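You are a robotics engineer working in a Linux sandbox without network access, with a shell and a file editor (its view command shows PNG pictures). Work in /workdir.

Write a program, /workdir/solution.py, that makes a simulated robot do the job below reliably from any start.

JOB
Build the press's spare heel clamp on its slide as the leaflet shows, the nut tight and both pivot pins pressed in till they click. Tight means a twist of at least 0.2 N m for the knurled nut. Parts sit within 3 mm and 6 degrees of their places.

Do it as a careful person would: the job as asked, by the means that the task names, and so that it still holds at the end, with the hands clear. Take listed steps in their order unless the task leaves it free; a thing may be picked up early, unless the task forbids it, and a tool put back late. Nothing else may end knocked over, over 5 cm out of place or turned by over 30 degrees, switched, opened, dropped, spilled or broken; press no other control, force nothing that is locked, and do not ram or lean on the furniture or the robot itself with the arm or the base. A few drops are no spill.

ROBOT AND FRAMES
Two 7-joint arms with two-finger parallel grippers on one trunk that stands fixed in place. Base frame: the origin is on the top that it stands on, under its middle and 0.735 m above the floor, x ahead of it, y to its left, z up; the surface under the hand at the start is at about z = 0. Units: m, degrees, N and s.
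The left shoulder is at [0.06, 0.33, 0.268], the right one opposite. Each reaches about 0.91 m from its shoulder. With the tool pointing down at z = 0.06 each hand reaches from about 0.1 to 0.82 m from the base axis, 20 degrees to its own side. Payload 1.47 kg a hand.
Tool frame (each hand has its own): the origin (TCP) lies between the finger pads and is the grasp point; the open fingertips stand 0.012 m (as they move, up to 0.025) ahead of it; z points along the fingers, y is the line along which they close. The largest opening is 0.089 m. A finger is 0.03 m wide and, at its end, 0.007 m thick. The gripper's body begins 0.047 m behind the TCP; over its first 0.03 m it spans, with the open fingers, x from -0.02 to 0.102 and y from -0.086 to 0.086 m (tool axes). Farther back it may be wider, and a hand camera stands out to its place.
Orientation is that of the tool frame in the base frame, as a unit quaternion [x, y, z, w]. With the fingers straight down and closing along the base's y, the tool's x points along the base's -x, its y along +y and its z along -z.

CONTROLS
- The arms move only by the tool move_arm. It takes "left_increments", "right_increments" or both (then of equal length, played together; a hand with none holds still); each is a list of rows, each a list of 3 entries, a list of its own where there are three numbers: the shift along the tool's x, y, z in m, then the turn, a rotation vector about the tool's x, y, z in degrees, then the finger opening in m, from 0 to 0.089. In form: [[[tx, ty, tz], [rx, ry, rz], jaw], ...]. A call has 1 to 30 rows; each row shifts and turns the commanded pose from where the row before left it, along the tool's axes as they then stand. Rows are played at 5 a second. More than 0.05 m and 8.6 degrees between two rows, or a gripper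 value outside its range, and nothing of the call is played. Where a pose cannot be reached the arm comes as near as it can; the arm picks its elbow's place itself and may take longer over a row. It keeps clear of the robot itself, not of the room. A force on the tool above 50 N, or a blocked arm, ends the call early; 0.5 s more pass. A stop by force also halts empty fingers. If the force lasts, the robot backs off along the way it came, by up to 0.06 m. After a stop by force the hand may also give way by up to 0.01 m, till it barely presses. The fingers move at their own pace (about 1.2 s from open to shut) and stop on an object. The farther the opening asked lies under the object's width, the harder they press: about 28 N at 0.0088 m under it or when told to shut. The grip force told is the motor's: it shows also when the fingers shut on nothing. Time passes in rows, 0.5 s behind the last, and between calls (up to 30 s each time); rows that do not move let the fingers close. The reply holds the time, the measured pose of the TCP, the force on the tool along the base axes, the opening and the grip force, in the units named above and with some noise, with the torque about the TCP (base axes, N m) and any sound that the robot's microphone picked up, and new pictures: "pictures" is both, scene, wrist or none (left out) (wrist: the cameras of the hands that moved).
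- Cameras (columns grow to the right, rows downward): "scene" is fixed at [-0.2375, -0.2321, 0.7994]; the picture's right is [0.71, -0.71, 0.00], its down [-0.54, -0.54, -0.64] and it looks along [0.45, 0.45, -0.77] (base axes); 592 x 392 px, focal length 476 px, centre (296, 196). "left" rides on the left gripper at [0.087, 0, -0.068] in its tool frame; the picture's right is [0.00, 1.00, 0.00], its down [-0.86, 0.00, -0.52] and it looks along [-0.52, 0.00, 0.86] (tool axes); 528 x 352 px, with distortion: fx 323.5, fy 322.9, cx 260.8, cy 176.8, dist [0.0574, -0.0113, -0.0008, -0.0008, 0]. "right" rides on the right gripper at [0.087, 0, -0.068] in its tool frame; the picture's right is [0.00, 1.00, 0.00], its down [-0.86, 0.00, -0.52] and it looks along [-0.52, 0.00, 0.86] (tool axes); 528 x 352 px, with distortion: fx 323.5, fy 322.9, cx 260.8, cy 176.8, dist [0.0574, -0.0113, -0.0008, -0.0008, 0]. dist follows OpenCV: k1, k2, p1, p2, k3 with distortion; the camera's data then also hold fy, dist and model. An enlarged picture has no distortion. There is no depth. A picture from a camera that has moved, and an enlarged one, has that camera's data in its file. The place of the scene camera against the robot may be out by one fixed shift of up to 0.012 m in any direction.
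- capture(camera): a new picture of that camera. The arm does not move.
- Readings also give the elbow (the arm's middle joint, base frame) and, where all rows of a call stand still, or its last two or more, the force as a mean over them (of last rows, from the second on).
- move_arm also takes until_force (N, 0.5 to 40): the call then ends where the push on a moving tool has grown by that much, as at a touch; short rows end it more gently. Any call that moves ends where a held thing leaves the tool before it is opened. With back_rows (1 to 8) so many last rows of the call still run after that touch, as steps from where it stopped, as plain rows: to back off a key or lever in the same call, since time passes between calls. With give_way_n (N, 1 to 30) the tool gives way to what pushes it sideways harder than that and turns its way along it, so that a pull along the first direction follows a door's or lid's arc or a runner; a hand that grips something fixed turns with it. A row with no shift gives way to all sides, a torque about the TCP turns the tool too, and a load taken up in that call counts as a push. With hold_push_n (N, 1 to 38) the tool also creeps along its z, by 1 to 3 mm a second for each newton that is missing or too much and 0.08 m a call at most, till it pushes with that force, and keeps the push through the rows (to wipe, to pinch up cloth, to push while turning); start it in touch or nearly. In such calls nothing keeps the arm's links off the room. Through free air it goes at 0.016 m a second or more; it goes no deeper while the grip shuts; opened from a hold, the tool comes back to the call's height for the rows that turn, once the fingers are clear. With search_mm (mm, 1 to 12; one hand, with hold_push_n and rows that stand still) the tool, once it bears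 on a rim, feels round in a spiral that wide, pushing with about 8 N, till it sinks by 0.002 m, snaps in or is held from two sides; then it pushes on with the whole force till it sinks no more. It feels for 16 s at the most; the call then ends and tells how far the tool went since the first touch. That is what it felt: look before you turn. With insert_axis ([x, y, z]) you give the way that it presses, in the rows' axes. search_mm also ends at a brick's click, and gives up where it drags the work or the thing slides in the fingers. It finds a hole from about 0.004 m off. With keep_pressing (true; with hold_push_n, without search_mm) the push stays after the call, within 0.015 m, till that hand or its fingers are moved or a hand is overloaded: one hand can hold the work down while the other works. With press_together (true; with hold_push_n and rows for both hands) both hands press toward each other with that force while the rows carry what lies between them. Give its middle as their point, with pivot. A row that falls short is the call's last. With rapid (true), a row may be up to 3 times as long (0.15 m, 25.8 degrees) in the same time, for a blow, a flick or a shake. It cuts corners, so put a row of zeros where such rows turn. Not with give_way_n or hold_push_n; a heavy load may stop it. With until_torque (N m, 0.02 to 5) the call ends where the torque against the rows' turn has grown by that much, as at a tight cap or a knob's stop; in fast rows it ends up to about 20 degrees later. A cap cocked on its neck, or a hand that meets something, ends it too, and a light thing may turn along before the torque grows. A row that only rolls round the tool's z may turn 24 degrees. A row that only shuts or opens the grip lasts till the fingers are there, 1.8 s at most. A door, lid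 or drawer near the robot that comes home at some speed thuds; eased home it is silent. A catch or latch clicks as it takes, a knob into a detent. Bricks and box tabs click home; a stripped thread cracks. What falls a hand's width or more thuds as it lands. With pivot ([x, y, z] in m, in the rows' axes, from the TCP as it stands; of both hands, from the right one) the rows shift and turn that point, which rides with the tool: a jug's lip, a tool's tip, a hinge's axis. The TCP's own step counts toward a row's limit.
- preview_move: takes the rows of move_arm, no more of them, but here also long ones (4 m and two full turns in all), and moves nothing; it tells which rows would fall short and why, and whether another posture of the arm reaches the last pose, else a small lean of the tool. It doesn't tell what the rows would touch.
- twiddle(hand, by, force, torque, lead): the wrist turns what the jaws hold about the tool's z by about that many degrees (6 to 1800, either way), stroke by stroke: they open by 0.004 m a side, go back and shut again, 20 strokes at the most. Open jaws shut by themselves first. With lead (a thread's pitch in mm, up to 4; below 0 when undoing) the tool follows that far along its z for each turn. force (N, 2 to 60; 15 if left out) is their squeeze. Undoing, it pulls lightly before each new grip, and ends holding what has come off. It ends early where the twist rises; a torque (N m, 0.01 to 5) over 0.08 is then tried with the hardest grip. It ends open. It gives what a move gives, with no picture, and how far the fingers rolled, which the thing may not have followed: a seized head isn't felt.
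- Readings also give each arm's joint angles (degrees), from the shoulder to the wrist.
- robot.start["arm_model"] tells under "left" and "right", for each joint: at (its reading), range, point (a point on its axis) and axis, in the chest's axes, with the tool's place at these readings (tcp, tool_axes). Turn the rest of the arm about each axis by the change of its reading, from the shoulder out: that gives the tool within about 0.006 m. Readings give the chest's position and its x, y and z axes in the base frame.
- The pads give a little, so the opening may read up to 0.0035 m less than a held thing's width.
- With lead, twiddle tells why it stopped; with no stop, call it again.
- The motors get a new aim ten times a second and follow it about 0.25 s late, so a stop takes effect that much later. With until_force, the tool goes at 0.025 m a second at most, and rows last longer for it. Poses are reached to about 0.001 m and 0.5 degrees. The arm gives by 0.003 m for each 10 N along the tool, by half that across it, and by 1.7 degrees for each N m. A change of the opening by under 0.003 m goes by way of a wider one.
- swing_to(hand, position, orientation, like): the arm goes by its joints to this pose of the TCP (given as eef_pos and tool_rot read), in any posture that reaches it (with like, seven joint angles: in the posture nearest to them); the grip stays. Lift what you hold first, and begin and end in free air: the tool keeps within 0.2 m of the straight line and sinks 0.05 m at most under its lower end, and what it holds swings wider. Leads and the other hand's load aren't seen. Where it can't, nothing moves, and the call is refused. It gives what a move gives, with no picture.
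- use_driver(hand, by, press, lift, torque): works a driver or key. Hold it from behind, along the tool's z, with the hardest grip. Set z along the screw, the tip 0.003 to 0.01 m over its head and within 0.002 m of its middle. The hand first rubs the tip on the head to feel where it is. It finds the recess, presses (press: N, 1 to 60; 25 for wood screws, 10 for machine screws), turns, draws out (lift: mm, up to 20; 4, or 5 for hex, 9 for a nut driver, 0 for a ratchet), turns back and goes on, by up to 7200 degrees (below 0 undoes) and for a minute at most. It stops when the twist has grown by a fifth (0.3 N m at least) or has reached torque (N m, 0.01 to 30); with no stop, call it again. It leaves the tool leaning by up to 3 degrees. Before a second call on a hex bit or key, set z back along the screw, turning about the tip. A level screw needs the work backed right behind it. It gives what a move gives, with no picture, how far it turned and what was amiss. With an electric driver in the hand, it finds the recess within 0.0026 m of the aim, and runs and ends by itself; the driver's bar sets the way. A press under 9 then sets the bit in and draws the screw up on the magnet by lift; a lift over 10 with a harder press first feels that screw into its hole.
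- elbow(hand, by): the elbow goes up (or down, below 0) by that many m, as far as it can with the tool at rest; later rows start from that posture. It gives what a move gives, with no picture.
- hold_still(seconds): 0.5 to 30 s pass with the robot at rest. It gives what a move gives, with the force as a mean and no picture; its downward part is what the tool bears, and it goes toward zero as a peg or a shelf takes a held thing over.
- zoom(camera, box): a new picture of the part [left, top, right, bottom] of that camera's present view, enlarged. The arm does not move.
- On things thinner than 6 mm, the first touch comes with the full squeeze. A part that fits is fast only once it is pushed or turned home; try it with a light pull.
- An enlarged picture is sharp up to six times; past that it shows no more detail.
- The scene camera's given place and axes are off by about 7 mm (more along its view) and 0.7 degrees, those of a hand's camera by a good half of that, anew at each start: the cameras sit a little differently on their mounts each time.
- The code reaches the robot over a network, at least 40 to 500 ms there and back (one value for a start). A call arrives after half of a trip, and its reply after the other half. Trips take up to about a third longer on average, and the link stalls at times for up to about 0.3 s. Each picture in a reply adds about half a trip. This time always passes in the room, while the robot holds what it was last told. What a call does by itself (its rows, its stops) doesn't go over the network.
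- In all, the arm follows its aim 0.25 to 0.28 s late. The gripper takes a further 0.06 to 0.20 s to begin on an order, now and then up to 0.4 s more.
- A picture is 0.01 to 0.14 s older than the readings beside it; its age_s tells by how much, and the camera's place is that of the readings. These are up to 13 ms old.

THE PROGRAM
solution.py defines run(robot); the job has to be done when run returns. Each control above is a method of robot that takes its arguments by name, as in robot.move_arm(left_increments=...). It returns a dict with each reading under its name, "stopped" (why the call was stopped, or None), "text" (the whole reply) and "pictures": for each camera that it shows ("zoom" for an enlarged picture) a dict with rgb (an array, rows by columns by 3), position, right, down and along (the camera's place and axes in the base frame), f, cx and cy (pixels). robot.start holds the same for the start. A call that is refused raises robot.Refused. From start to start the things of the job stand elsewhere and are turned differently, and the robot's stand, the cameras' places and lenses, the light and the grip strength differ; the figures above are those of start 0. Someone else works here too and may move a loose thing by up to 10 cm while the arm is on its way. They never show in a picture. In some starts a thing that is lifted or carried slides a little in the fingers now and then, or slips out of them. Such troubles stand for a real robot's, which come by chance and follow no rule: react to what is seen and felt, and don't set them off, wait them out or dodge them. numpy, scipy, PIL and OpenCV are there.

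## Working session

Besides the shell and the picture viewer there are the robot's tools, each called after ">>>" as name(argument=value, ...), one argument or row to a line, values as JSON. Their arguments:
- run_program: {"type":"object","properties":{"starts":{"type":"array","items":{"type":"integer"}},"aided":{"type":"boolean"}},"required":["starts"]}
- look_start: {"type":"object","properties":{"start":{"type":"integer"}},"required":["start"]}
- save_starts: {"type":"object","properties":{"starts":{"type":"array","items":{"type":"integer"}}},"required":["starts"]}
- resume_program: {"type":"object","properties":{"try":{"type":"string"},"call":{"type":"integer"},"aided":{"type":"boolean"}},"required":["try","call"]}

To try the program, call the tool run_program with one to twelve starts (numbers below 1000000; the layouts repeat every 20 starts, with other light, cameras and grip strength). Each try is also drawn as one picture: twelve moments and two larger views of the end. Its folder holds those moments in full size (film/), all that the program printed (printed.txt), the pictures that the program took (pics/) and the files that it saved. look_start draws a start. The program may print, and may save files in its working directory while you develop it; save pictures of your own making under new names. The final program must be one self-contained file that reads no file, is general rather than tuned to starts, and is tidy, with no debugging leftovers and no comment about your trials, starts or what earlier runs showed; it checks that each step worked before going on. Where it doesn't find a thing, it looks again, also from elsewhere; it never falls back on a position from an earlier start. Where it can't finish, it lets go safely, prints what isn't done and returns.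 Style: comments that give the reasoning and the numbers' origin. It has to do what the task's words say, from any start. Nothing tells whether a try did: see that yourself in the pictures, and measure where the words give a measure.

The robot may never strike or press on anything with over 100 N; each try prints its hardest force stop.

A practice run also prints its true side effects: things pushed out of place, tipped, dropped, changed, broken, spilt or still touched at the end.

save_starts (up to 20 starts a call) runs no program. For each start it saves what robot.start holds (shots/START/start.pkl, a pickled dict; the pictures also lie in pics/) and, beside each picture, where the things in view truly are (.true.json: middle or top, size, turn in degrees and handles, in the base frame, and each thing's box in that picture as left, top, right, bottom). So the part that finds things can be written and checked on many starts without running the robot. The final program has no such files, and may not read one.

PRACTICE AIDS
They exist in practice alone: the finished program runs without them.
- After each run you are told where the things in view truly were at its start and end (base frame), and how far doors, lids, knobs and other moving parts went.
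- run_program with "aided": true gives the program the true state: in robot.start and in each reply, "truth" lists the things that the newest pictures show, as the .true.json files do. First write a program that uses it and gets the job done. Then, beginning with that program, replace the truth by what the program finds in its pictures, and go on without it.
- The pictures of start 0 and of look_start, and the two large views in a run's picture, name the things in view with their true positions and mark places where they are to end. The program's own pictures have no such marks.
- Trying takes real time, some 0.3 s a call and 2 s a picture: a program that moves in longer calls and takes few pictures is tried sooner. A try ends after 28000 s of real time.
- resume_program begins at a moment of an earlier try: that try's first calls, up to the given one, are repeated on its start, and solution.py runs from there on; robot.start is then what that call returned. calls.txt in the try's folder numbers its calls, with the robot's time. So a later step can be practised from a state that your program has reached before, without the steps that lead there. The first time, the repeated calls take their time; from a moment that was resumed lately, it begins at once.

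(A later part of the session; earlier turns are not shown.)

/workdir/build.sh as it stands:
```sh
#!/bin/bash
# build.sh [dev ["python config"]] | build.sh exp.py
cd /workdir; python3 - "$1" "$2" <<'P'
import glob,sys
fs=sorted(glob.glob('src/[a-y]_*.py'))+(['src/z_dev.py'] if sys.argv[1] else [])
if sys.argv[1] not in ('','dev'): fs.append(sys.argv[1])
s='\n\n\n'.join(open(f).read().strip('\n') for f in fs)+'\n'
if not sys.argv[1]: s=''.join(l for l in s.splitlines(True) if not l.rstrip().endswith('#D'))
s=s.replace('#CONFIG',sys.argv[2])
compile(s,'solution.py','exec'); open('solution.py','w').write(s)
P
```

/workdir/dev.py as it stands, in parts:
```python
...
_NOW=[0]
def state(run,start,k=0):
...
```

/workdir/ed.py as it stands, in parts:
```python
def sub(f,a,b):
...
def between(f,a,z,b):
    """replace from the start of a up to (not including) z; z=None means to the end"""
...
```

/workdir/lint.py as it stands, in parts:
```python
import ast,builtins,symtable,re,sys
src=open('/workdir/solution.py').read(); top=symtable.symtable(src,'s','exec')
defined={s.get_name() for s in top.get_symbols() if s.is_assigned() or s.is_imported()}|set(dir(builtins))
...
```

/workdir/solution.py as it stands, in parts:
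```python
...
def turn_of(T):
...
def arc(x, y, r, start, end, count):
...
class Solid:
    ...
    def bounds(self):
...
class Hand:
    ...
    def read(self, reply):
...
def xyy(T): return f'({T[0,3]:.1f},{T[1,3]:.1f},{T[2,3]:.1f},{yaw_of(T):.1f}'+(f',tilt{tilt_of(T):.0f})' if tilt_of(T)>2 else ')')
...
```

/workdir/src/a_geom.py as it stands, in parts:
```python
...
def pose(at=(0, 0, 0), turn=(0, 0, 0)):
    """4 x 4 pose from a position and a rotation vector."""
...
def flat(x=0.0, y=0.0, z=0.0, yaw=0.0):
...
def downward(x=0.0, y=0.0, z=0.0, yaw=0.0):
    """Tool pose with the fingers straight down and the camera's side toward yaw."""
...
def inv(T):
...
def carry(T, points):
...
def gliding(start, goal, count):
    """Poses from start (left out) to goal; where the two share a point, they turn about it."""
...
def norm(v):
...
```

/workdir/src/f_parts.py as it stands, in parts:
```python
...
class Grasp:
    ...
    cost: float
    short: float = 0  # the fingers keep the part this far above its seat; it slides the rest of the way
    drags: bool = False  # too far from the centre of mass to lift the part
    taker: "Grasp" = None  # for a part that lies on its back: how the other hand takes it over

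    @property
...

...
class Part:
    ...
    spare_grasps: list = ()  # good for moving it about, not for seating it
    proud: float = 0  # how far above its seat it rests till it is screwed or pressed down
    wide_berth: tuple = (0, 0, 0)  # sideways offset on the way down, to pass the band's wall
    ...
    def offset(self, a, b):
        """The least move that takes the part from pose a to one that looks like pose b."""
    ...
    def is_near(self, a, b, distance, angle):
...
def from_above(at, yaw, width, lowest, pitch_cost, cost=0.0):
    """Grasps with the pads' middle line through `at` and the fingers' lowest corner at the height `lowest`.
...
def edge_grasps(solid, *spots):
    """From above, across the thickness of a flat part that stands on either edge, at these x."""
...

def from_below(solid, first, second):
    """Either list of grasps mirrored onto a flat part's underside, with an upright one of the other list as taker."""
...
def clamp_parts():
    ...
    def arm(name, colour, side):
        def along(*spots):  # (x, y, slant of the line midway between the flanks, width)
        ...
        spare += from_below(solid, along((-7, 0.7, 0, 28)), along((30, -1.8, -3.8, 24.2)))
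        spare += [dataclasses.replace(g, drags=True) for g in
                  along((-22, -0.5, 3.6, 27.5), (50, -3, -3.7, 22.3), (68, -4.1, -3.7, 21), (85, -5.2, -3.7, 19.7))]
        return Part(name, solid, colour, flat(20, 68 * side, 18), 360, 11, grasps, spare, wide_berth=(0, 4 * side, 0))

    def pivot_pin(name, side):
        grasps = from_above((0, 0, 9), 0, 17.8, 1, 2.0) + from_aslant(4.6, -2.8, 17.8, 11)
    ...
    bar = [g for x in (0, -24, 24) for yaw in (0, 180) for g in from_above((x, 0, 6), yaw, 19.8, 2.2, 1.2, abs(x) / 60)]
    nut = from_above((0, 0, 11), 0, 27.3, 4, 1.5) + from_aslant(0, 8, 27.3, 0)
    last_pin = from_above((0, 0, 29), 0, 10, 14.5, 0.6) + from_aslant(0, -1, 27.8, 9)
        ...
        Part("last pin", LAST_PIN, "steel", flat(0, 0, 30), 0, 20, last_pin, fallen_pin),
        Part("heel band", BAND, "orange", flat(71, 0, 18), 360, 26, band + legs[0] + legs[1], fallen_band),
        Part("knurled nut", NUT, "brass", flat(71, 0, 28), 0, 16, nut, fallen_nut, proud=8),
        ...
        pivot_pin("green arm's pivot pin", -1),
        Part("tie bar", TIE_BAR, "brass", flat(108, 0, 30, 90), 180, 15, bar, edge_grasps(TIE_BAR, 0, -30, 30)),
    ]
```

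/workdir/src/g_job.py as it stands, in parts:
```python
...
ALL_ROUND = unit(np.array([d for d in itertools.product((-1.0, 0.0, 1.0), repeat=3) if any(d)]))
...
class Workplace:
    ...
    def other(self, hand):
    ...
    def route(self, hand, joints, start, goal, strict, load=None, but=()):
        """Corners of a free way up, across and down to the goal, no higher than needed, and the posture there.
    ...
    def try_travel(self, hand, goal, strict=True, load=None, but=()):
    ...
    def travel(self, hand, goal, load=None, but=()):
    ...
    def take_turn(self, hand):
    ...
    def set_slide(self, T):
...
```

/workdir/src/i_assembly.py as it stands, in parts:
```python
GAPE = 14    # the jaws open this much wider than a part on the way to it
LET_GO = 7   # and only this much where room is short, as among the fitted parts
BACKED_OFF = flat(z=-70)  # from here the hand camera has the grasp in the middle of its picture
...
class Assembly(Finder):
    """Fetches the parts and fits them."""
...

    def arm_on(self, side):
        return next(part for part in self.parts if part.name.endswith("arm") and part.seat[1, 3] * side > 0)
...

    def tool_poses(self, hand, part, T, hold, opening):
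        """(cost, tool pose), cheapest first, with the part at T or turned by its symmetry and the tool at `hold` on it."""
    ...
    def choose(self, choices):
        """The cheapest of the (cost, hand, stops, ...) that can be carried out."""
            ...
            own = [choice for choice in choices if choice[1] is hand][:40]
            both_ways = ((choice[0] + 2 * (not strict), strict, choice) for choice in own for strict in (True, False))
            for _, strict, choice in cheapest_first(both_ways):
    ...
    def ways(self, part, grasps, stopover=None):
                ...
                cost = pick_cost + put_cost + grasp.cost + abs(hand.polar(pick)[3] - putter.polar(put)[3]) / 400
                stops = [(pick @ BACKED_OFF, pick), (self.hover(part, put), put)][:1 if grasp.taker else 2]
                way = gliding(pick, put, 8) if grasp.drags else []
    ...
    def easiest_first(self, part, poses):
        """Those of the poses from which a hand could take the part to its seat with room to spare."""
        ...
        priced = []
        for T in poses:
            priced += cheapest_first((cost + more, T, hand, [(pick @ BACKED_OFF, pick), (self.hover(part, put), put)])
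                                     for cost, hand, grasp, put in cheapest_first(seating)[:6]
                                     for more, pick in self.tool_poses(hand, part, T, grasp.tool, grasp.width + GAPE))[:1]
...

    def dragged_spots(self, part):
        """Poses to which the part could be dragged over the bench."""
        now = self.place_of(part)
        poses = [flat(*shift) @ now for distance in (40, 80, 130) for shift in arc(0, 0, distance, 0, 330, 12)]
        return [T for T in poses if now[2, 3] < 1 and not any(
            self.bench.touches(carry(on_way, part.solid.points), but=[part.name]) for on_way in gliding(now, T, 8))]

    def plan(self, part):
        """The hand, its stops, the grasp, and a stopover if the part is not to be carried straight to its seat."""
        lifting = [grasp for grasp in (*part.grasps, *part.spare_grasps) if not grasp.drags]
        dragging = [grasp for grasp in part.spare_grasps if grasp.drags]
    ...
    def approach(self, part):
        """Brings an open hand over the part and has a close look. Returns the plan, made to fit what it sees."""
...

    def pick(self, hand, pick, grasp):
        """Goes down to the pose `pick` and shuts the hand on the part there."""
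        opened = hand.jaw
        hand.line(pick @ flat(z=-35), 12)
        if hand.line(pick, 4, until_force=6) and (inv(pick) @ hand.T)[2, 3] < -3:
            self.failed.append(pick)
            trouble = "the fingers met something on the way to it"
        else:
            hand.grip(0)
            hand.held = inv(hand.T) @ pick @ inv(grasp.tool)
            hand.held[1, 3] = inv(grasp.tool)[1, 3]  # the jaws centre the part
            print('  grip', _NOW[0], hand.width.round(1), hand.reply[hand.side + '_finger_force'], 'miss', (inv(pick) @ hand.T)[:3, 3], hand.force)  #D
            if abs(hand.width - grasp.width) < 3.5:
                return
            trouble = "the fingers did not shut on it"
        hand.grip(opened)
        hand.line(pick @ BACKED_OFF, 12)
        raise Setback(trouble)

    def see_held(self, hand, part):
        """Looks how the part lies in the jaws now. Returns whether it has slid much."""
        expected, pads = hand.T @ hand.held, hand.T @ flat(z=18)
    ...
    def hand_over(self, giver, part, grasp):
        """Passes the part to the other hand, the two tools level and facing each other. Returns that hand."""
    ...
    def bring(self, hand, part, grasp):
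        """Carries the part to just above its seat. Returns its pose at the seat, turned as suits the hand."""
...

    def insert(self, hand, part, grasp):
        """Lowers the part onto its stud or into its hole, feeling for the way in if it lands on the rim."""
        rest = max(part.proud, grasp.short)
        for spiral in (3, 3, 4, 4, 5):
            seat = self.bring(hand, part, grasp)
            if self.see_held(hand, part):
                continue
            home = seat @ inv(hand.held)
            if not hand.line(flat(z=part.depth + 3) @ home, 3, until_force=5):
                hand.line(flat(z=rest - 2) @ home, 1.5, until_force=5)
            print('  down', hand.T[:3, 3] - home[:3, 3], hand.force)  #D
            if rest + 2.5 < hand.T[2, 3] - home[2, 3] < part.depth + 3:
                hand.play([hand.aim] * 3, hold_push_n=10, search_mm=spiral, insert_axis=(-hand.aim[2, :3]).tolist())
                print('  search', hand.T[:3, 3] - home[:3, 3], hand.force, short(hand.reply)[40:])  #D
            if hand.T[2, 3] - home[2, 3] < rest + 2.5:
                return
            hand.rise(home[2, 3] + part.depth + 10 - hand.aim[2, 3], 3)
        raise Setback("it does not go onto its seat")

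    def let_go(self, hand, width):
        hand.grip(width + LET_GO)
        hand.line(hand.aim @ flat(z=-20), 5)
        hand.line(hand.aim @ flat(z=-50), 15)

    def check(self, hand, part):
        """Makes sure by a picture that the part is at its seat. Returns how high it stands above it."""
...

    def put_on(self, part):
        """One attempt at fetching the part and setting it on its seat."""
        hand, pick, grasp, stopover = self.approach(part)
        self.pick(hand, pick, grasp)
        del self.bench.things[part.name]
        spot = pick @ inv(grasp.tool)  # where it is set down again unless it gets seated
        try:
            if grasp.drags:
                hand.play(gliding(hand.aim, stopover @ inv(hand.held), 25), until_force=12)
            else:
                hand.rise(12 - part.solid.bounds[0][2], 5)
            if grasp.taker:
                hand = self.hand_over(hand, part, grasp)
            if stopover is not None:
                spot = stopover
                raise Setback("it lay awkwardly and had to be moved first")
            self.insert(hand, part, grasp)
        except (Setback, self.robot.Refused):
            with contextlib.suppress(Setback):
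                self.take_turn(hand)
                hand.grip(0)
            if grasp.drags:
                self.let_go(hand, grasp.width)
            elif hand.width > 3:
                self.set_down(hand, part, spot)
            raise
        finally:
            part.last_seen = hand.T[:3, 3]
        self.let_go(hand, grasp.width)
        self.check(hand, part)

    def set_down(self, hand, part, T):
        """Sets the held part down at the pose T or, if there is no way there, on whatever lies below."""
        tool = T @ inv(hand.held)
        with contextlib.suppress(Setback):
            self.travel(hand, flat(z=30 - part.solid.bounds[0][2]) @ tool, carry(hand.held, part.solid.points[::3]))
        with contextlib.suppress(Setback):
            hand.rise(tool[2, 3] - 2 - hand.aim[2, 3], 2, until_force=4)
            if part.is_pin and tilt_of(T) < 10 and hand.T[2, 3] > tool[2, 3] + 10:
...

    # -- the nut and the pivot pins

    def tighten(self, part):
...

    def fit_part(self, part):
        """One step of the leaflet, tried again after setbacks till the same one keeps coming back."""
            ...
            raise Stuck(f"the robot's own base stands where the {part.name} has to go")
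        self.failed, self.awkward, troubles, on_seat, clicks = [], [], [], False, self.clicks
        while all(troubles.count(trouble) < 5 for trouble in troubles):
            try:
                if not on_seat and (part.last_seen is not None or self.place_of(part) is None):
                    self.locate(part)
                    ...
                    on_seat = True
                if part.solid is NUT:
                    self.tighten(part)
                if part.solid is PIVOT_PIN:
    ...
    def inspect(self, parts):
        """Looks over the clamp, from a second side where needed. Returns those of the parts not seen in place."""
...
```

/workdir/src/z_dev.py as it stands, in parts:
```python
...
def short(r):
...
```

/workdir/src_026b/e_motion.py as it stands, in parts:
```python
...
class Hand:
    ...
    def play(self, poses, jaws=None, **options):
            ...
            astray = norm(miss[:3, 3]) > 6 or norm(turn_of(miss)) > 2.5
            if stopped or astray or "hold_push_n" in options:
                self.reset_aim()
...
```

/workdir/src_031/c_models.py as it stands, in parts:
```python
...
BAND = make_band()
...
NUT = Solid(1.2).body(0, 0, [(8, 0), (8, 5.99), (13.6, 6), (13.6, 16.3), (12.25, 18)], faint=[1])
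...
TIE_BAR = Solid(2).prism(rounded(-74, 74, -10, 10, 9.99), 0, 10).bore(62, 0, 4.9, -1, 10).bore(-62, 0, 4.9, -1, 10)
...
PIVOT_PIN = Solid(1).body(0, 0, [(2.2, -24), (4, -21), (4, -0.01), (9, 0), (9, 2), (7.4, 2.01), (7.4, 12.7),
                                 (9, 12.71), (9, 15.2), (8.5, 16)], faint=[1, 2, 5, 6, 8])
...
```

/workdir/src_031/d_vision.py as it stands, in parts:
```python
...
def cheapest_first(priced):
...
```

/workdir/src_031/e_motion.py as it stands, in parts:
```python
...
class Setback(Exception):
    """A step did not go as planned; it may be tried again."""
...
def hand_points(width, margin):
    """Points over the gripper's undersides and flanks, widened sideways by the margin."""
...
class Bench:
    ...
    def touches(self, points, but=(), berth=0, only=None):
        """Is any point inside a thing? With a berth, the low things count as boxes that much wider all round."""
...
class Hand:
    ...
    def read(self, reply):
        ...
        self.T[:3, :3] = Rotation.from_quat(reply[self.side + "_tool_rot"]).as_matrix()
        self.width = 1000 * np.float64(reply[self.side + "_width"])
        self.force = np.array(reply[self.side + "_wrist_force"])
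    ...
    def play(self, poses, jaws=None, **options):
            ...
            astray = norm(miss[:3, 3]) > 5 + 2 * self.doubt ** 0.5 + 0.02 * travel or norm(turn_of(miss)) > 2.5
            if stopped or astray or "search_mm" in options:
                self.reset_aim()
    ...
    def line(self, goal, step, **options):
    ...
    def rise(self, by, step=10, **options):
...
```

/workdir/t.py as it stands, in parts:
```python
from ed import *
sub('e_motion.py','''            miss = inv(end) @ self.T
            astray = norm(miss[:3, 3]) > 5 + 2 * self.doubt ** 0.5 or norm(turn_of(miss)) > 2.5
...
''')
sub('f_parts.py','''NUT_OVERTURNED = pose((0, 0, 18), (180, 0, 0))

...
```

```bash
cd /workdir && sed -n "/== red arm's/,/== green arm's/p" runs/033_start54/dbg.txt | grep -v "STATE\|sight\|check" | cut -c1-200; grep -n "pick" runs/033_start54/trace.txt | awk -F' t' '$2+0>560 && $2+0<660' | cut -c1-260; python3 - <<'E'
from dev import *
w,d=state(33,54,0); print(w.hands[1].linkage.limits.T)
E
```

```text
== red arm's pivot pin 543.2
  choose right 6.7 5.51 False [array([-41., 136.,  56., -24.,   4.,   9.]), array([ 37., 227.,  58.,  38.,  -6.,   8.])]
  grip 567.8 0.0 20.9 miss [ -0.2  -0.6 -34.1] [-0.6  0.1  0.7]
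red arm's pivot pin: the fingers did not shut on it
SETBACK 570.4 [ 161.7 -415.5   28. ]
  choose right 6.75 6.57 False [array([-42., 133.,  56., -18.,   3.,  10.]), array([ 37., 227.,  58.,  38.,  -6.,   8.])]
  grip 596.7 0.0 22.0 miss [ -1.3   0.8 -34.4] [ 0.1  0.  -0.1]
red arm's pivot pin: the fingers did not shut on it
SETBACK 599.3 [ 156.6 -416.7   28. ]
  choose right 6.81 6.58 False [array([-43., 133.,  56., -20.,   3.,   9.]), array([ 37., 227.,  58.,  38.,  -6.,   8.])]
  grip 626.0 0.0 21.9 miss [ -0.1   0.5 -33.4] [ 0.2 -0.5  0.1]
red arm's pivot pin: the fingers did not shut on it
SETBACK 628.8 [ 156.3 -417.    28. ]
  choose right 6.61 6.58 False [array([-42., 133.,  56.,  -7.,   1.,  10.]), array([ 37., 227.,  58.,  38.,  -6.,   8.])]
  grip 656.9 17.5 28.1 miss [0.3 0.  0.6] [0.4 0.3 0.4]
  held 59 0.88 [-0.4 -0.2  1.1] [-0.1 -0.6  0.5] 17.5
  down [-0.7 -0.4  7.7] [ 0.5 -1.  -2.1]
  SOUND 334 676.8 play<insert<_insert2 [ 241.5 -193.9   57.5] the right tool went since the first touch: [-0.0011, -0.0008, -0.0075] | heard: snap | stopped in row 3 (right hand): it sank and bears ag
  search [-1.  -0.4 -0.9] [-0.3 -0.1  0.7] h: [-0.0011, -0.0008, -0.0075] | heard: snap | stopped in row 3 (right hand): it sank and bears again, or is held from two sides
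  choose right 0.39 0.39 True [array([ 36., 224.,  70., -22.,   0.,   0.])]
  press 12 [0.2 0.4 0.1] [0.  0.1 0.3] stopped in row 16 (right hand): the forc
== green arm's pivot pin 694.7
270:270 t565.4 r play<line<pick  p[ 161.1 -425.    91.2] F[0.5, -0.6, 1.0] M[0.0, 0.01, 0.01] w32.2 q[-62 -62  20 181  21  71   2] 
271:271 t566.4 r play<line<pick {'until_force': 6} p[ 160.9 -425.    89.7] F[-0.1, 0.0, -0.4] M[0.0, 0.01, -0.03] w32.2 q[-64 -63  23 181  24  72   0] 
272:272 t567.8 r play<grip<pick  p[ 160.9 -425.    89.6] F[-0.6, 0.1, 0.7] M[-0.01, 0.05, 0.04] w0.0 q[-64 -63  23 181  24  72   0] 
273:273 t569.2 r play<grip<pick  p[ 160.9 -425.    89.6] F[-0.5, 0.0, 0.0] M[0.02, 0.03, -0.04] w32.2 q[-64 -63  23 181  24  72   0] 
274:274 t570.4 r play<line<pick  p[ 163.2 -431.8  126.6] F[0.7, 0.4, -0.2] M[0.0, -0.03, 0.0] w32.2 q[-67 -64  20 176  19  79   0] 
288:288 t594.5 r play<line<pick  p[ 160.1 -424.1   90. ] F[-0.4, -0.2, -0.5] M[0.0, 0.01, -0.02] w31.9 q[-62 -63  23 181  22  72  -2] 
289:289 t595.4 r play<line<pick {'until_force': 6} p[ 160.  -424.2   90.1] F[-1.0, -0.4, 0.2] M[0.0, 0.01, 0.01] w31.9 q[-62 -63  23 181  22  72  -2] 
290:290 t596.7 r play<grip<pick  p[ 160.  -424.2   90.1] F[0.1, 0.0, -0.1] M[-0.02, -0.03, 0.0] w0.0 q[-62 -63  23 181  22  72  -2] 
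291:291 t598.1 r play<grip<pick  p[ 160.1 -424.2   90.1] F[0.8, -0.5, -0.4] M[-0.02, 0.01, 0.0] w32.0 q[-62 -63  23 181  22  72  -2] 
292:292 t599.3 r play<line<pick  p[ 164.8 -430.9  125.3] F[-1.1, -0.2, -0.2] M[-0.02, -0.01, 0.0] w32.0 q[-66 -64  20 175  20  78  -4] 
307:307 t623.6 r play<line<pick  p[ 159.8 -424.7   90.2] F[0.7, -0.6, -1.2] M[0.01, -0.01, 0.02] w31.7 q[-64 -63  24 181  24  72  -2] 
308:308 t624.7 r play<line<pick {'until_force': 6} p[ 160.2 -425.    88.9] F[-0.1, 0.3, 0.4] M[0.0, 0.0, -0.01] w31.7 q[-64 -62  24 181  24  72  -2] 
309:309 t626.0 r play<grip<pick  p[ 160.2 -425.    88.9] F[0.2, -0.5, 0.1] M[0.02, 0.0, -0.01] w0.0 q[-64 -62  24 181  24  72  -2] 
310:310 t627.5 r play<grip<pick  p[ 160.2 -425.    88.8] F[-0.6, 0.7, -0.1] M[-0.01, 0.0, -0.01] w32.0 q[-64 -62  24 181  24  72  -2] 
311:311 t628.8 r play<line<pick  p[ 163.1 -430.2  126.3] F[0.3, -0.1, 0.0] M[0.02, -0.02, 0.01] w32.0 q[-66 -65  20 176  20  79  -2] 
325:325 t652.6 r play<line<pick  p[ 163.  -424.2   91.1] F[0.1, 0.0, 0.4] M[0.02, 0.0, 0.01] w32.4 q[-60 -62  24 180  22  71 -10] 
326:326 t655.5 r play<line<pick {'until_force': 6} p[ 159.  -419.4   55.3] F[0.2, -0.2, 0.2] M[-0.01, 0.01, 0.0] w32.4 q[ -4 -78 -66 181 -59  85  44] 
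327:327 t656.9 r play<grip<pick  p[ 158.9 -419.4   55.3] F[0.4, 0.3, 0.4] M[0.04, 0.0, -0.01] w17.5 q[ -4 -78 -65 181 -58  85  45] 
[[-175. -116. -175.   -3. -175.  -95. -175.]
 [ 175.  118.  175.  181.  175.  178.  175.]]
```

```bash
cd /workdir && sed -n "/== red arm /,\$p" runs/033_start57/dbg.txt | cut -c1-170 | head -20; grep STATE runs/033_start57/dbg.txt | tail -1
```

```text
== red arm 373.3
  STATE 4
  choose right 6.1 4.59 True [array([ 49., 165.,  30., -59.,  17.,  10.]), array([  8., 212.,  48., -13.,   5.,  19.])]
  sight 21 red arm 0.9 (139.9,-208.3,0.0,-5.7)
  grip 382.9 0.3 21.3 miss [-0.7 -0.1 -0.9] [-0.1 -0.5 -0.1]
red arm: the fingers did not shut on it
SETBACK 386.0 [ 137.3 -200.     0. ]
  cands 22 [(0.89, '(53.1,-161.0,0.1,-6.3)'), (0.59, '(52.3,-161.9,17.2,-95.0,tilt172)'), (0.59, '(91.9,-167.6,13.9,179.2,tilt91)')]
  cands 24 []
  cands 25 [(0.36, '(77.2,-159.2,14.9,171.9,tilt90)'), (0.31, '(127.0,-181.0,22.2,167.4,tilt90)'), (0.31, '(163.0,-177.8,14.9,169.7,tilt90)')]
  cands 26 [(0.95, '(53.4,-156.6,0.0,-6.6)'), (0.44, '(58.0,-160.3,17.5,-92.3,tilt171)'), (0.42, '(98.0,-164.8,22.2,164.8,tilt90)')]
  cands 27 [(0.93, '(54.0,-157.1,-0.0,-6.5)'), (0.57, '(92.8,-160.9,17.5,91.4,tilt171)'), (0.43, '(83.9,-160.3,14.9,-178.6,tilt90)')]
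  cands 29 []
  cands 30 []
  cands 31 [(0.9, '(54.0,-156.8,-0.0,-6.5)'), (0.48, '(94.6,-153.8,14.9,-175.7,tilt90)'), (0.43, '(64.0,-146.4,22.2,-17.2,tilt90)')]
  cands 32 [(0.92, '(51.6,-159.8,0.8,-6.3)'), (0.59, '(50.9,-160.4,17.6,-95.1,tilt172)'), (0.55, '(90.3,-166.4,14.6,179.5,tilt91)')]
  cands 33 []
  cands 34 []
  cands 35 [(0.86, '(52.8,-157.1,-0.0,-6.4)'), (0.45, '(90.6,-166.1,-0.0,167.2)'), (0.43, '(58.8,-161.9,17.5,-90.3,tilt171)')]
Stopped: the red arm was not found.
  STATE 4
```

```bash
cd /workdir && cp -r src src_033 && cat ed.py && cat > e1.py <<'E'
from ed import *
# ---- look_at: step back where there is no room
between('g_job.py','    def look_at(','    # -- finding the fixed things','''    def camera_poses(self, hand, point, distance, slant, twist, aside):
        """(cost, hand, tool pose) for the ways in which the hand can point its camera at the point."""
        now = hand.polar(hand.aim)
        for yaw, off in itertools.product(range(0, 360, 20), (0, 15, 31)):
            T = downward(yaw=yaw) @ pose(turn=(0, 31 - off, 0))
            T[:3, 3] = point - carry(T @ CAMERA_MOUNT, (aside, 0, distance))
            turn = abs(hand.polar(T)[3] - now[3]) / 200 if twist is None else abs(hand.polar(T)[3] - twist) / 25
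            # A wrist high over the shoulder throws the elbow far out behind it.
            cramped = max(0, 300 - norm((carry(T, (0, 0, -247)) - hand.shoulder)[:2])) / 100
            cost = hand.strain(T) + abs(off - slant) / 25 + turn + cramped + 0.5 * hand.parked
            if cost < np.inf and not self.bench.touches(carry(T, hand_points(89, 9))):
                yield cost, hand, T

    def look_at(self, point, distance, hands=None, slant=10, twist=None, aside=0, span=None):
        """Points a hand camera at the point, about `slant` off the vertical, and returns the hand and its picture.

        With `span`, the picture is enlarged to show just that much all round the point."""
        for further, strict in itertools.product((0, 100), (True, False)):
            choices = (self.camera_poses(hand, point, distance + further, slant, twist, aside) for hand in hands or self.hands)
            for _, hand, T in cheapest_first(itertools.chain(*choices))[:30]:
                self.take_turn(hand)
                if self.try_travel(hand, T, strict):
                    if hand.width < 80:
                        hand.grip(89)  # takes the fingers out of the picture's middle
                    return hand, hand.look(span and point + span * ALL_ROUND)
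        raise Setback("no camera can get to see that spot")

''')
E
python3 e1.py; grep -n "finding the fixed" src/g_job.py; grep -n "def cheapest_first" -B1 -A3 src/*.py; cat > t1.py <<'E'
from dev import *
Hand.reaches=lambda s,g:True
w,d=state(33,57,4); w.set_slide(w.slide)
del w.bench.things['red arm']
for h in w.hands: print(h.side,h.parked,h.polar(h.aim),h.joints)
p=np.array([72,-165,13.])
for dist in (230,330):
    ch=cheapest_first(itertools.chain(*(w.camera_poses(h,p,dist,10,None,0) for h in w.hands)))
    print(dist,len(ch),[(round(c,1),h.side[0],int(h.polar(T)[0]),int(h.polar(T)[1]),int(h.polar(T)[3]),[int(w.route(h,h.joints,h.aim,T,s)[0] is not None) for s in (1,0)]) for c,h,T in ch[:30]])
E
python3 t1.py | sed 's/np.float64//g' | cut -c1-1500; awk -F' ' '$1>175 && $1<200' runs/033_start57/trace.txt | cut -c1-330 | head -12; grep -c preview runs/033_start57/trace.txt
```

```text
def sub(f,a,b):
    p='/workdir/src/'+f; s=open(p).read(); assert s.count(a)==1,(f,s.count(a),a[:60]); open(p,'w').write(s.replace(a,b))
def between(f,a,z,b):
    """replace from the start of a up to (not including) z; z=None means to the end"""
    p='/workdir/src/'+f; s=open(p).read(); assert s.count(a)==1,(f,s.count(a),a[:60]); i=s.index(a); j=len(s) if z is None else s.index(z,i+1); open(p,'w').write(s[:i]+b+s[j:])
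136:    # -- finding the fixed things
src/d_vision.py-167-
src/d_vision.py:168:def cheapest_first(priced):
src/d_vision.py-169-    return sorted(priced, key=lambda entry: entry[0])
src/d_vision.py-170-
src/d_vision.py-171-
left True [  13.11  410.72  331.73 -100.11   -0.05    0.01] [ 11.  -14.2 -21.1 113.6  -5.   79.8 -95.6]
right False [ -8.57 233.02 126.88   8.54   0.08  -0.08] [ -6.3 -43.6  -2.6 170.4  -2.2  53.1  -6.9]
230 52 [((1.3), 'l', -84, 472, -55, [1, 1]), ((1.3), 'l', -86, 462, -33, [1, 1]), ((1.3), 'l', -84, 484, -75, [1, 1]), ((1.4), 'l', -87, 457, -12, [0, 0]), ((1.5), 'r', 74, 184, 125, [1, 1]), ((1.7), 'r', 97, 179, -117, [0, 1]), ((1.7), 'r', 72, 172, 107, [1, 1]), ((1.9), 'r', 88, 197, 11, [1, 1]), ((1.9), 'r', 99, 167, -99, [1, 1]), ((1.9), 'r', 84, 197, -4, [1, 1]), ((2.0), 'r', 84, 167, 115, [1, 1]), ((2.0), 'r', 72, 159, 87, [1, 1]), ((2.0), 'r', 84, 165, 95, [1, 1]), ((2.1), 'r', 87, 166, -107, [1, 1]), ((2.1), 'r', 91, 193, 28, [1, 1]), ((2.1), 'r', 81, 195, -21, [1, 1]), ((2.1), 'r', 87, 165, -87, [1, 1]), ((2.2), 'r', 87, 168, -127, [1, 1]), ((2.3), 'r', 78, 189, -38, [1, 1]), ((2.3), 'r', 93, 186, 46, [1, 1]), ((2.3), 'r', 99, 153, -79, [1, 1]), ((2.4), 'r', 84, 164, 75, [1, 1]), ((2.5), 'r', 76, 181, -56, [1, 1]), ((2.5), 'r', 95, 177, 64, [1, 1]), ((2.7), 'l', -92, 482, 72, [0, 0]), ((2.7), 'r', 74, 170, -74, [1, 1]), ((2.8), 'r', 97, 166, 82, [1, 1]), ((2.8), 'r', 84, 168, 135, [1, 1]), ((2.9), 'r', 77, 194, 142, [1, 1]), ((3.0), 'r', 87, 163, -67, [1, 1])]
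330 61 [((1.3), 'l', -84, 472, -55, [1, 1]), ((1.3), 'l', -86, 462, -33, [1, 1]), ((1.4), 'l', -87, 457, -12, [1, 1]), ((1.4), 'r', 83, 249, -3, [1, 1]), ((1.5), 'r', 74, 184, 125, [1, 1]), ((1.5), 'l', -84, 484, -75, [1, 1]), ((1.6), 'r', 77, 243, -17, [1, 1]), ((1.7), 'r', 97, 179, -117, [1, 1]), ((1.7), 'r', 73, 172, 106, [1, 1]), ((1.8), 'r', 70, 232, -30, [1, 1]), ((1.9), 'r', 99, 167, -99, [1, 1]), ((2.0), 'r', 72, 159, 87, [1, 1]), ((2.0), 'r', 87, 186, 12, [1, 1]), ((2.1), 'r', 93, 165, 86, [1, 1]), ((2.1), 'r', 93, 157, 106, [1, 1]), ((2.1), 'r', 92, 172, 67, [1, 1]), ((2.1), 'r', 64, 214, -44, [1, 1]), ((2.1), 'r', 85, 187, -5, [1, 1]), ((2.1), 'r', 89, 183, 30, [1, 1]), ((2.1), 'r', 91, 179, 48, [1, 1]), ((2.1), 'r', 109, 205, 50, [1, 1]), ((2.1), 'r', 78, 160, -98, [1, 1]), ((2.1), 'r', 78, 168, -78, [1, 1]), ((2.2), 'r', 82, 185, -22, [1, 1]), ((2.2), 'r', 79, 175, -59, [1, 1]), ((2.2), 'r', 79, 153, -119, [1, 1]), ((2.2), 'r', 80, 181, -40, [1, 1]), ((2.2), 'r', 99, 153, -79, [1, 1]), ((2.3), 'r', 73, 146, 66, [1, 1]), ((2.4), 'r', 91, 151, 128, [1, 1])]
176 preview_move l reaches<try_travel<look_at left hand would fall short: row 1, 2 (row 1: the arm would meet the other arm; short by 0.032 m and 6.0 degrees; another posture of the arm reaches the last pose)
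177 preview_move l reaches<try_travel<look_at left hand would fall short: row 1, 2 (row 1: the arm would meet the other arm; short by 0.01 m and 3.0 degrees; no clear posture reaches the last pose from here; it does with the tool turned by [-20.0, 21.0, 6.0] degrees about the base axes)
178 preview_move l reaches<try_travel<look_at left hand would fall short: row 2, 3 (row 2: the arm would meet the other arm; short by 0.046 m and 16.0 degrees; another posture of the arm reaches the last pose)
179 preview_move l reaches<try_travel<look_at left hand would fall short: row 2 (row 2: the arm would meet the other arm; short by 0.018 m and 9.0 degrees; another posture of the arm reaches the last pose)
180 preview_move l reaches<try_travel<look_at left hand would fall short: row 1, 2 (row 1: the arm would meet the other arm; short by 0.028 m and 3.0 degrees; no clear posture reaches the last pose from here; it does with the tool turned by [-10.0, 11.0, 0.0] degrees about the base axes)
181 preview_move l reaches<try_travel<look_at left hand would fall short: row 1, 2 (row 1: the arm would meet the other arm; short by 0.032 m and 0.0 degrees; no clear posture reaches the last pose from here)
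182 preview_move l reaches<try_travel<look_at left hand would fall short: row 1, 2 (row 1: the arm would meet the other arm; short by 0.032 m and 6.0 degrees; another posture of the arm reaches the last pose)
183 preview_move l reaches<try_travel<look_at left hand would fall short: row 1, 2 (row 1: the arm would meet the other arm; short by 0.01 m and 3.0 degrees; no clear posture reaches the last pose from here; it does with the tool turned by [-20.0, 21.0, 6.0] degrees about the base axes)
184 preview_move l reaches<try_travel<look_at left hand would fall short: row 2, 3 (row 2: the arm would meet the other arm; short by 0.046 m and 16.0 degrees; another posture of the arm reaches the last pose)
185 preview_move l reaches<try_travel<look_at left hand would fall short: row 2 (row 2: the arm would meet the other arm; short by 0.018 m and 9.0 degrees; another posture of the arm reaches the last pose)
186 preview_move l reaches<try_travel<look_at left hand would fall short: row 1, 2 (row 1: the arm would meet the other arm; short by 0.064 m and 0.0 degrees; another posture of the arm reaches the last pose)
187 preview_move l reaches<try_travel<look_at left hand would fall short: row 1, 2 (row 1: the arm would meet the other arm; short by 0.061 m and 5.0 degrees; another posture of the arm reaches the last pose)
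194
```

```bash
cd /workdir && cat > e2.py <<'E'
from ed import *
sub('g_job.py','''        now = hand.polar(hand.aim)
        for yaw, off in itertools.product(range(0, 360, 20), (0, 15, 31)):''','''        now, across = hand.polar(hand.aim), max(0, 300 - norm((point - self.other(hand).shoulder)[:2])) / 40
        for yaw, off in itertools.product(range(0, 360, 20), (0, 15, 31)):''')
sub('g_job.py','turn + cramped + 0.5 * hand.parked','turn + cramped + across + 0.5 * hand.parked')

# ---- parts
sub('f_parts.py','''    drags: bool = False  # too far from the centre of mass to lift the part
''','''    drags: bool = False  # too far from the centre of mass to lift the part
    presses: bool = False  # the open fingertips only bear on the part's top
''')
sub('f_parts.py','''    proud: float = 0  #''','''    truing: list = ()  # grasps far from its bolts, for bringing it to the middle of its play
    falls: float = 2.5  # from this height it drops onto its seat by itself
    proud: float = 0  #''')
sub('f_parts.py','''def from_below(''','''def on_top(solid, x, y):
    """For a flat part that lies close along something: the fingertips, 30 apart, press on it to slide it clear."""
    top = solid.prisms[0][2]
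    return [dataclasses.replace(g, drags=True, presses=True) for aside, yaw in itertools.product((0, -12, 12), (-90, 90))
            for g in from_above((x, y + aside, top), yaw, 30 - GAPE, top, 0, 4 + abs(aside) / 12)[:1]]


def from_below(''')
between('f_parts.py','''        spare += [dataclasses.replace(g, drags=True) for g in
''','''    def pivot_pin(''','''        dragging = [dataclasses.replace(g, drags=True) for g in
                    along((-22, -0.5, 3.6, 27.5), (50, -3, -3.7, 22.3), (68, -4.1, -3.7, 21), (85, -5.2, -3.7, 19.7))]
        return Part(name, solid, colour, flat(20, 68 * side, 18), 360, 11, grasps, spare + dragging + on_top(solid, 14, 0),
                    [g for g in dragging if g.tips[0, 3] > 0], falls=7, wide_berth=(0, 4 * side, 0))

''')
sub('f_parts.py','''26, band + legs[0] + legs[1], fallen_band),''','''26, band + legs[0] + legs[1], fallen_band, legs[0] + legs[1]),''')
sub('f_parts.py','''15, bar, edge_grasps(TIE_BAR, 0, -30, 30)),''','''15, bar, fallen_bar),''')
sub('f_parts.py','''    nut = from_above((0, 0, 11)''','''    fallen_bar = edge_grasps(TIE_BAR, 0, -30, 30) + on_top(TIE_BAR, 0, 0)
    nut = from_above((0, 0, 11)''')

# ---- assembly
sub('i_assembly.py','choice[0] + 2 * (not strict)','choice[0] + 4 * (not strict)')
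between('i_assembly.py','    def pick(','    def see_held(','''    def pick(self, hand, pick, grasp):
        """Goes down to the pose `pick` and takes hold of the part there."""
        opened = hand.jaw
        self.failed.append(pick)
        hand.line(pick @ flat(z=-35), 12)
        hand.line(pick, 4, until_force=6)
        trouble = "the fingers did not get down to it"
        if (inv(pick) @ hand.T)[2, 3] > -3:
            hand.grip(opened if grasp.presses else 0)
            hand.held = inv(hand.T) @ pick @ inv(grasp.tool)
            hand.held[1, 3] = inv(grasp.tool)[1, 3]  # the jaws centre the part
            print('  grip', _NOW[0], hand.width.round(1), hand.reply[hand.side + '_finger_force'], 'miss', (inv(pick) @ hand.T)[:3, 3], hand.force)  #D
            if grasp.presses or abs(hand.width - grasp.width) < 3.5:
                self.failed.pop()
                return
            trouble = "the fingers did not shut on it"
        hand.grip(opened)
        hand.line(pick @ BACKED_OFF, 12)
        raise Setback(trouble)

''')
between('i_assembly.py','    def insert(','    def let_go(','''    def insert(self, hand, part, grasp):
        """Lowers the part onto its stud or into its hole, feeling for the way in if it lands on the rim."""
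        rest = max(part.proud, grasp.short)
        for spiral in (3, 3, 4, 4, 5):
            seat = self.bring(hand, part, grasp)
            if self.see_held(hand, part):
                continue
            home = seat @ inv(hand.held)
            if not hand.line(flat(z=part.depth + 3) @ home, 3, until_force=5):
                hand.line(flat(z=rest - 2) @ home, 1.5, until_force=5)
            print('  down', hand.T[:3, 3] - home[:3, 3], hand.force)  #D
            if rest + 2.5 < hand.T[2, 3] - home[2, 3] < part.depth - 4:  # past the rim, and only caught on the way down
                hand.rise(home[2, 3] + rest - 2 - hand.aim[2, 3], 1, until_force=7)
                print('  again', hand.T[:3, 3] - home[:3, 3], hand.force)  #D
            if rest + part.falls < hand.T[2, 3] - home[2, 3] < part.depth + 3:
                hand.play([hand.aim] * 3, hold_push_n=10, search_mm=spiral, insert_axis=(-hand.aim[2, :3]).tolist())
                print('  search', hand.T[:3, 3] - home[:3, 3], hand.force, short(hand.reply)[40:])  #D
            if hand.T[2, 3] - home[2, 3] < rest + part.falls:
                return
            hand.rise(home[2, 3] + part.depth + 10 - hand.aim[2, 3], 3)
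        raise Setback("it does not go onto its seat")

''')
sub('i_assembly.py','''            if grasp.drags:
                hand.play(gliding(hand.aim, stopover @ inv(hand.held), 25), until_force=12)
''','''            if grasp.presses:
                hand.play([hand.aim] * 5 + gliding(hand.aim, stopover @ inv(hand.held), 25), hold_push_n=6)
            elif grasp.drags:
                hand.play(gliding(hand.aim, stopover @ inv(hand.held), 25), until_force=12)
''')
sub('i_assembly.py','''    # -- the nut and the pivot pins
''','''    def true_up(self, part):
        """Brings a flat part to the middle of its play.

        The band's legs leave the arms' hooks only 1.3 to spare, and the arms can swing the bar by over 3."""
        seat, slack = self.slide @ part.seat, 0.9 if part.solid is BAND else 1.6
        handles = [self.arm_on(1), self.arm_on(-1)] if part.solid is TIE_BAR else [part]
        gauge = (self.slide @ handles[0].seat @ handles[0].truing[-1].tips)[:3, 3]
        for _ in range(3):
            aside = (carry(part.offset(seat, self.place_of(part)), gauge) - gauge) @ self.slide[:3, 1]
            if abs(aside) < slack:
                return
            print('  true', part.name, aside.round(1))  #D
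            with contextlib.suppress(Setback):
                ways = (self.ways(handle, handle.truing, self.slide @ handle.seat) for handle in handles)
                hand, [(above, pick), (_, put)], grasp, _ = self.choose(itertools.chain(*ways))
                hand.jaw = grasp.width + LET_GO + 3
                self.travel(hand, above)
                self.pick(hand, pick, grasp)
                hand.line(put, 1, until_force=8)
                self.let_go(hand, grasp.width)
            if self.inspect({part, *handles}):
                raise Setback("it does not sit in its place")

    # -- the nut and the pivot pins
''')
between('i_assembly.py','''                if not on_seat and (part.last_seen''','''                if part.solid is NUT:
                    self.tighten''','''                if not begun and not self.find_again(part):
                    # Till it is pinned, a knock can swing an arm away from its hole; pinning it moves it a little.
                    for arm in self.inspect(self.arms_under(part)):
                        if part.solid is PIVOT_PIN:
                            self.fit_part(arm)
                    part.last_seen = self.place_of(part)[:3, 3]
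                    self.put_on(part)
                begun = part.proud > 0  # once on its thread or in its catch, a part is not fetched again
                if part.symmetry:
                    self.true_up(part)
''')
sub('i_assembly.py','troubles, on_seat, clicks = [], [], [], False','troubles, begun, clicks = [], [], [], False')
sub('i_assembly.py','''    def fit_part(self, part):''','''    def find_again(self, part):
        """Locates the part, unless it lies untouched where it was seen. Returns whether it is on its seat."""
        if part.last_seen is not None or self.place_of(part) is None:
            self.locate(part)
        play = itertools.product([0], (-2, 0, 2) if part.symmetry else [0], np.arange(0, part.proud + 1, 2))
        return any(part.is_near(self.place_of(part), pose(self.slide[:3, :3] @ shift) @ self.seat_of(part), 2.5, 3.5)
                   for shift in play)

    def fit_part(self, part):''')
between('i_assembly.py','    def arm_on(','    def tool_poses(','''    def arms_under(self, part):
        """The red arm, the green arm or both, as far as the part sits on them."""
        return [arm for arm in self.parts if part.solid in (PIVOT_PIN, TIE_BAR) and arm.name.endswith("arm")
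                and arm.seat[1, 3] * part.seat[1, 3] >= 0]

    def seat_of(self, part):
        """The part's pose when it is home. The pins and the bar follow the play that the arms have taken up."""
        seat, arms = self.slide @ part.seat, self.arms_under(part)
        if part.solid is PIVOT_PIN:
            seat[:2, 3] = (seat[:2, 3] + self.place_of(arms[0])[:2, 3]) / 2
        if part.solid is TIE_BAR:
            a, b = (carry(self.place_of(arm), (*arm.solid.bodies[0][0], 0)) for arm in arms)
            seat = flat(*(a + b)[:2] / 2, seat[2, 3], np.degrees(np.arctan2(*(a - b)[1::-1])))
        return seat

''')
sub('i_assembly.py','''        handles = [self.arm_on(1), self.arm_on(-1)] if part.solid is TIE_BAR else [part]
''','''        handles = self.arms_under(part) or [part]
''')
sub('e_motion.py','''if stopped or astray or "search_mm" in options:''','''if stopped or astray or "hold_push_n" in options:''')
E
python3 e2.py && grep -n "arm_on" src/*.py; ./build.sh dev && python3 lint.py | head -20; sed -n '/def fit_part/,/def inspect/p' src/i_assembly.py; timeout 300 python3 why.py 33 54:12 | cut -c1-220
```

```text
long lines [(353, 126), (433, 126), (444, 128), (526, 126), (1025, 126), (1095, 129), (1122, 129), (1136, 128), (1161, 127), (1227, 131), (1324, 197), (1337, 165), (1439, 153), (1549, 151), (1570, 194), (1741, 132), (1854, 130), (1856, 153), (1861, 328), (1867, 247), (1882, 256), (1883, 154), (1884, 152), (1894, 227), (1896, 152)] lines 1914
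    def fit_part(self, part):
        """One step of the leaflet, tried again after setbacks till the same one keeps coming back."""
        if self.bench.touches(carry(self.seat_of(part), part.solid.points), only=["left base", "right base"]):
            raise Stuck(f"the robot's own base stands where the {part.name} has to go")
        self.failed, self.awkward, troubles, begun, clicks = [], [], [], False, self.clicks
        while all(troubles.count(trouble) < 5 for trouble in troubles):
            try:
                if not begun and not self.find_again(part):
                    # Till it is pinned, a knock can swing an arm away from its hole; pinning it moves it a little.
                    for arm in self.inspect(self.arms_under(part)):
                        if part.solid is PIVOT_PIN:
                            self.fit_part(arm)
                    part.last_seen = self.place_of(part)[:3, 3]
                    self.put_on(part)
                begun = part.proud > 0  # once on its thread or in its catch, a part is not fetched again
                if part.symmetry:
                    self.true_up(part)
                if part.solid is NUT:
                    self.tighten(part)
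                if part.solid is PIVOT_PIN:
                    self.press(part, clicks)
                return
            except (Setback, self.robot.Refused) as trouble:
                print(f"{part.name}: {trouble}")
                troubles.append(str(trouble)[:30])  # its kind, without any figures that follow
                print('SETBACK', _NOW[0], part.last_seen)  #D
        raise Stuck(f"the {part.name} could not be fitted")

    def inspect(self, parts):
## 54 12 tie bar (328.8,-468.0,0.0,83.4) 0 slide frame (109.6,-203.0,0.0,83.6) [('left', True, array([ 25., 410., 328.,  46.]), array([ 48., -30., -57., 113., -25.,  85.,  68.])), ('right', False, array([ -1., 178., 130.
left picks [] puts [10, 11, 12, 13, 14, 15, 16, 17, 18, 19, 20, 21, 22, 23, 24, 25, 26, 27, 28, 29]
right picks [90, 91, 92, 93, 94, 95] puts [10, 11, 12, 13, 14, 15, 16, 17, 18, 19, 20, 21, 22, 23, 24, 25, 26, 27, 28, 29]
  stopover (216.2,-533.0,0.0,83.4) True
  choose right 8.56 8.56 True [array([ -27.,  302.,   35., -159.,    0.,    0.]), array([-52., 256.,  35.,  46.,   0.,   0.])]
  time 2.5
```

```bash
cd /workdir && cat > e3.py <<'E'
from ed import *
between('i_assembly.py','    def put_on(','    def set_down(','''    def put_on(self, part):
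        """One attempt at fetching the part and setting it on its seat."""
        hand, pick, grasp, stopover = self.approach(part)
        self.pick(hand, pick, grasp)
        del self.bench.things[part.name]
        spot = pick @ inv(grasp.tool)  # where it is set down again unless it gets seated
        try:
            if grasp.drags:
                self.drag(hand, grasp, stopover)
            else:
                hand.rise(12 - part.solid.bounds[0][2], 5)
            if grasp.taker:
                hand = self.hand_over(hand, part, grasp)
            if stopover is not None:
                spot = stopover
                raise Setback("it lay awkwardly and had to be moved first")
            self.insert(hand, part, grasp)
        except (Setback, self.robot.Refused):
            if not grasp.drags:
                self.set_down(hand, part, spot)
            raise
        finally:
            part.last_seen = hand.T[:3, 3]
        self.let_go(hand, grasp.width)
        self.check(hand, part)

    def drag(self, hand, grasp, T):
        """Slides the part to the pose T without lifting it."""
        way = gliding(hand.aim, T @ inv(hand.held), 25)
        with contextlib.suppress(Setback, self.robot.Refused):
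            if grasp.presses:
                hand.play([hand.aim] * 5 + way, hold_push_n=6)
                hand.rise(10)
            else:
                hand.play(way, until_force=12)
        self.let_go(hand, grasp.width)

''')
sub('i_assembly.py','''        """Sets the held part down at the pose T or, if there is no way there, on whatever lies below."""
        tool = T @ inv(hand.held)
''','''        """Sets the part, if it is still held, down at the pose T or, with no way there, on whatever lies below."""
        with contextlib.suppress(Setback):
            self.take_turn(hand)
            hand.grip(0)
        if hand.width < 3:
            return
        tool = T @ inv(hand.held)
''')
sub('i_assembly.py','''                stops = [(pick @ BACKED_OFF''','''                cost += grasp.presses * norm(turn_of(inv(pick) @ put))
                stops = [(pick @ BACKED_OFF''')
between('i_assembly.py','    def dragged_spots(','    def plan(','''    def dragged_spots(self, part):
        """Poses to which the part could be dragged over the bench, no further right than it lies or the free spots go."""
        now = self.place_of(part)
        limit = min(-210, (inv(self.slide) @ now)[1, 3]) - 1
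        poses = [self.slide @ flat(*shift) @ inv(self.slide) @ now
                 for distance in (40, 80, 130) for shift in arc(0, 0, distance, 0, 330, 12)]
        return [T for T in poses if now[2, 3] < 1 and (inv(self.slide) @ T)[1, 3] > limit and not any(
            self.bench.touches(carry(on_way, part.solid.points), but=[part.name]) for on_way in gliding(now, T, 8))]

''')
sub('i_assembly.py','''        for T in poses:
            priced += cheapest_first((cost + more, T,''','''        for T in poses:
            far = norm(T[:3, 3] - self.place_of(part)[:3, 3]) / 300
            priced += cheapest_first((cost + more + far, T,''')
E
python3 e3.py; timeout 300 python3 why.py 33 54:12 | cut -c1-220 | tail -3; ./build.sh dev; python3 - <<'E'
import re
s=open('/workdir/solution.py').read()
# practice only: force one press-drag for bar and arms, and always true up
s+='''
_plan=Assembly.plan; _done=set()
def _plan2(self,part):
    if part.symmetry and part.solid is not BAND and part.name not in _done:
        gs=[g for g in part.spare_grasps if g.presses and (part.name!='green arm' or g.cost>4.5)]
        for T in self.easiest_first(part,self.dragged_spots(part)):
            with contextlib.suppress(Setback):
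                print('  stopover',xyy(self.place_of(part)),xyy(T)); return self.choose(self.ways(part,gs,T))
    return _plan(self,part)
Assembly.plan=_plan2
_drag=Assembly.drag
def _drag2(self,hand,grasp,T):
    _done.add(next(p.name for p in self.parts if any(g is grasp for g in p.spare_grasps))); _drag(self,hand,grasp,T)
Assembly.drag=_drag2
'''
s=s.replace('0.9 if part.solid is BAND else 1.6','0.4')
open('/workdir/solution.py','w').write(s)
E
```

```text
  stopover (288.8,-467.9,0.0,83.4) True
  choose right 10.87 10.87 True [array([ -27.,  302.,   35., -159.,    0.,    0.]), array([ -31.,  267.,   35., -156.,    0.,    0.])]
  time 1.6
```

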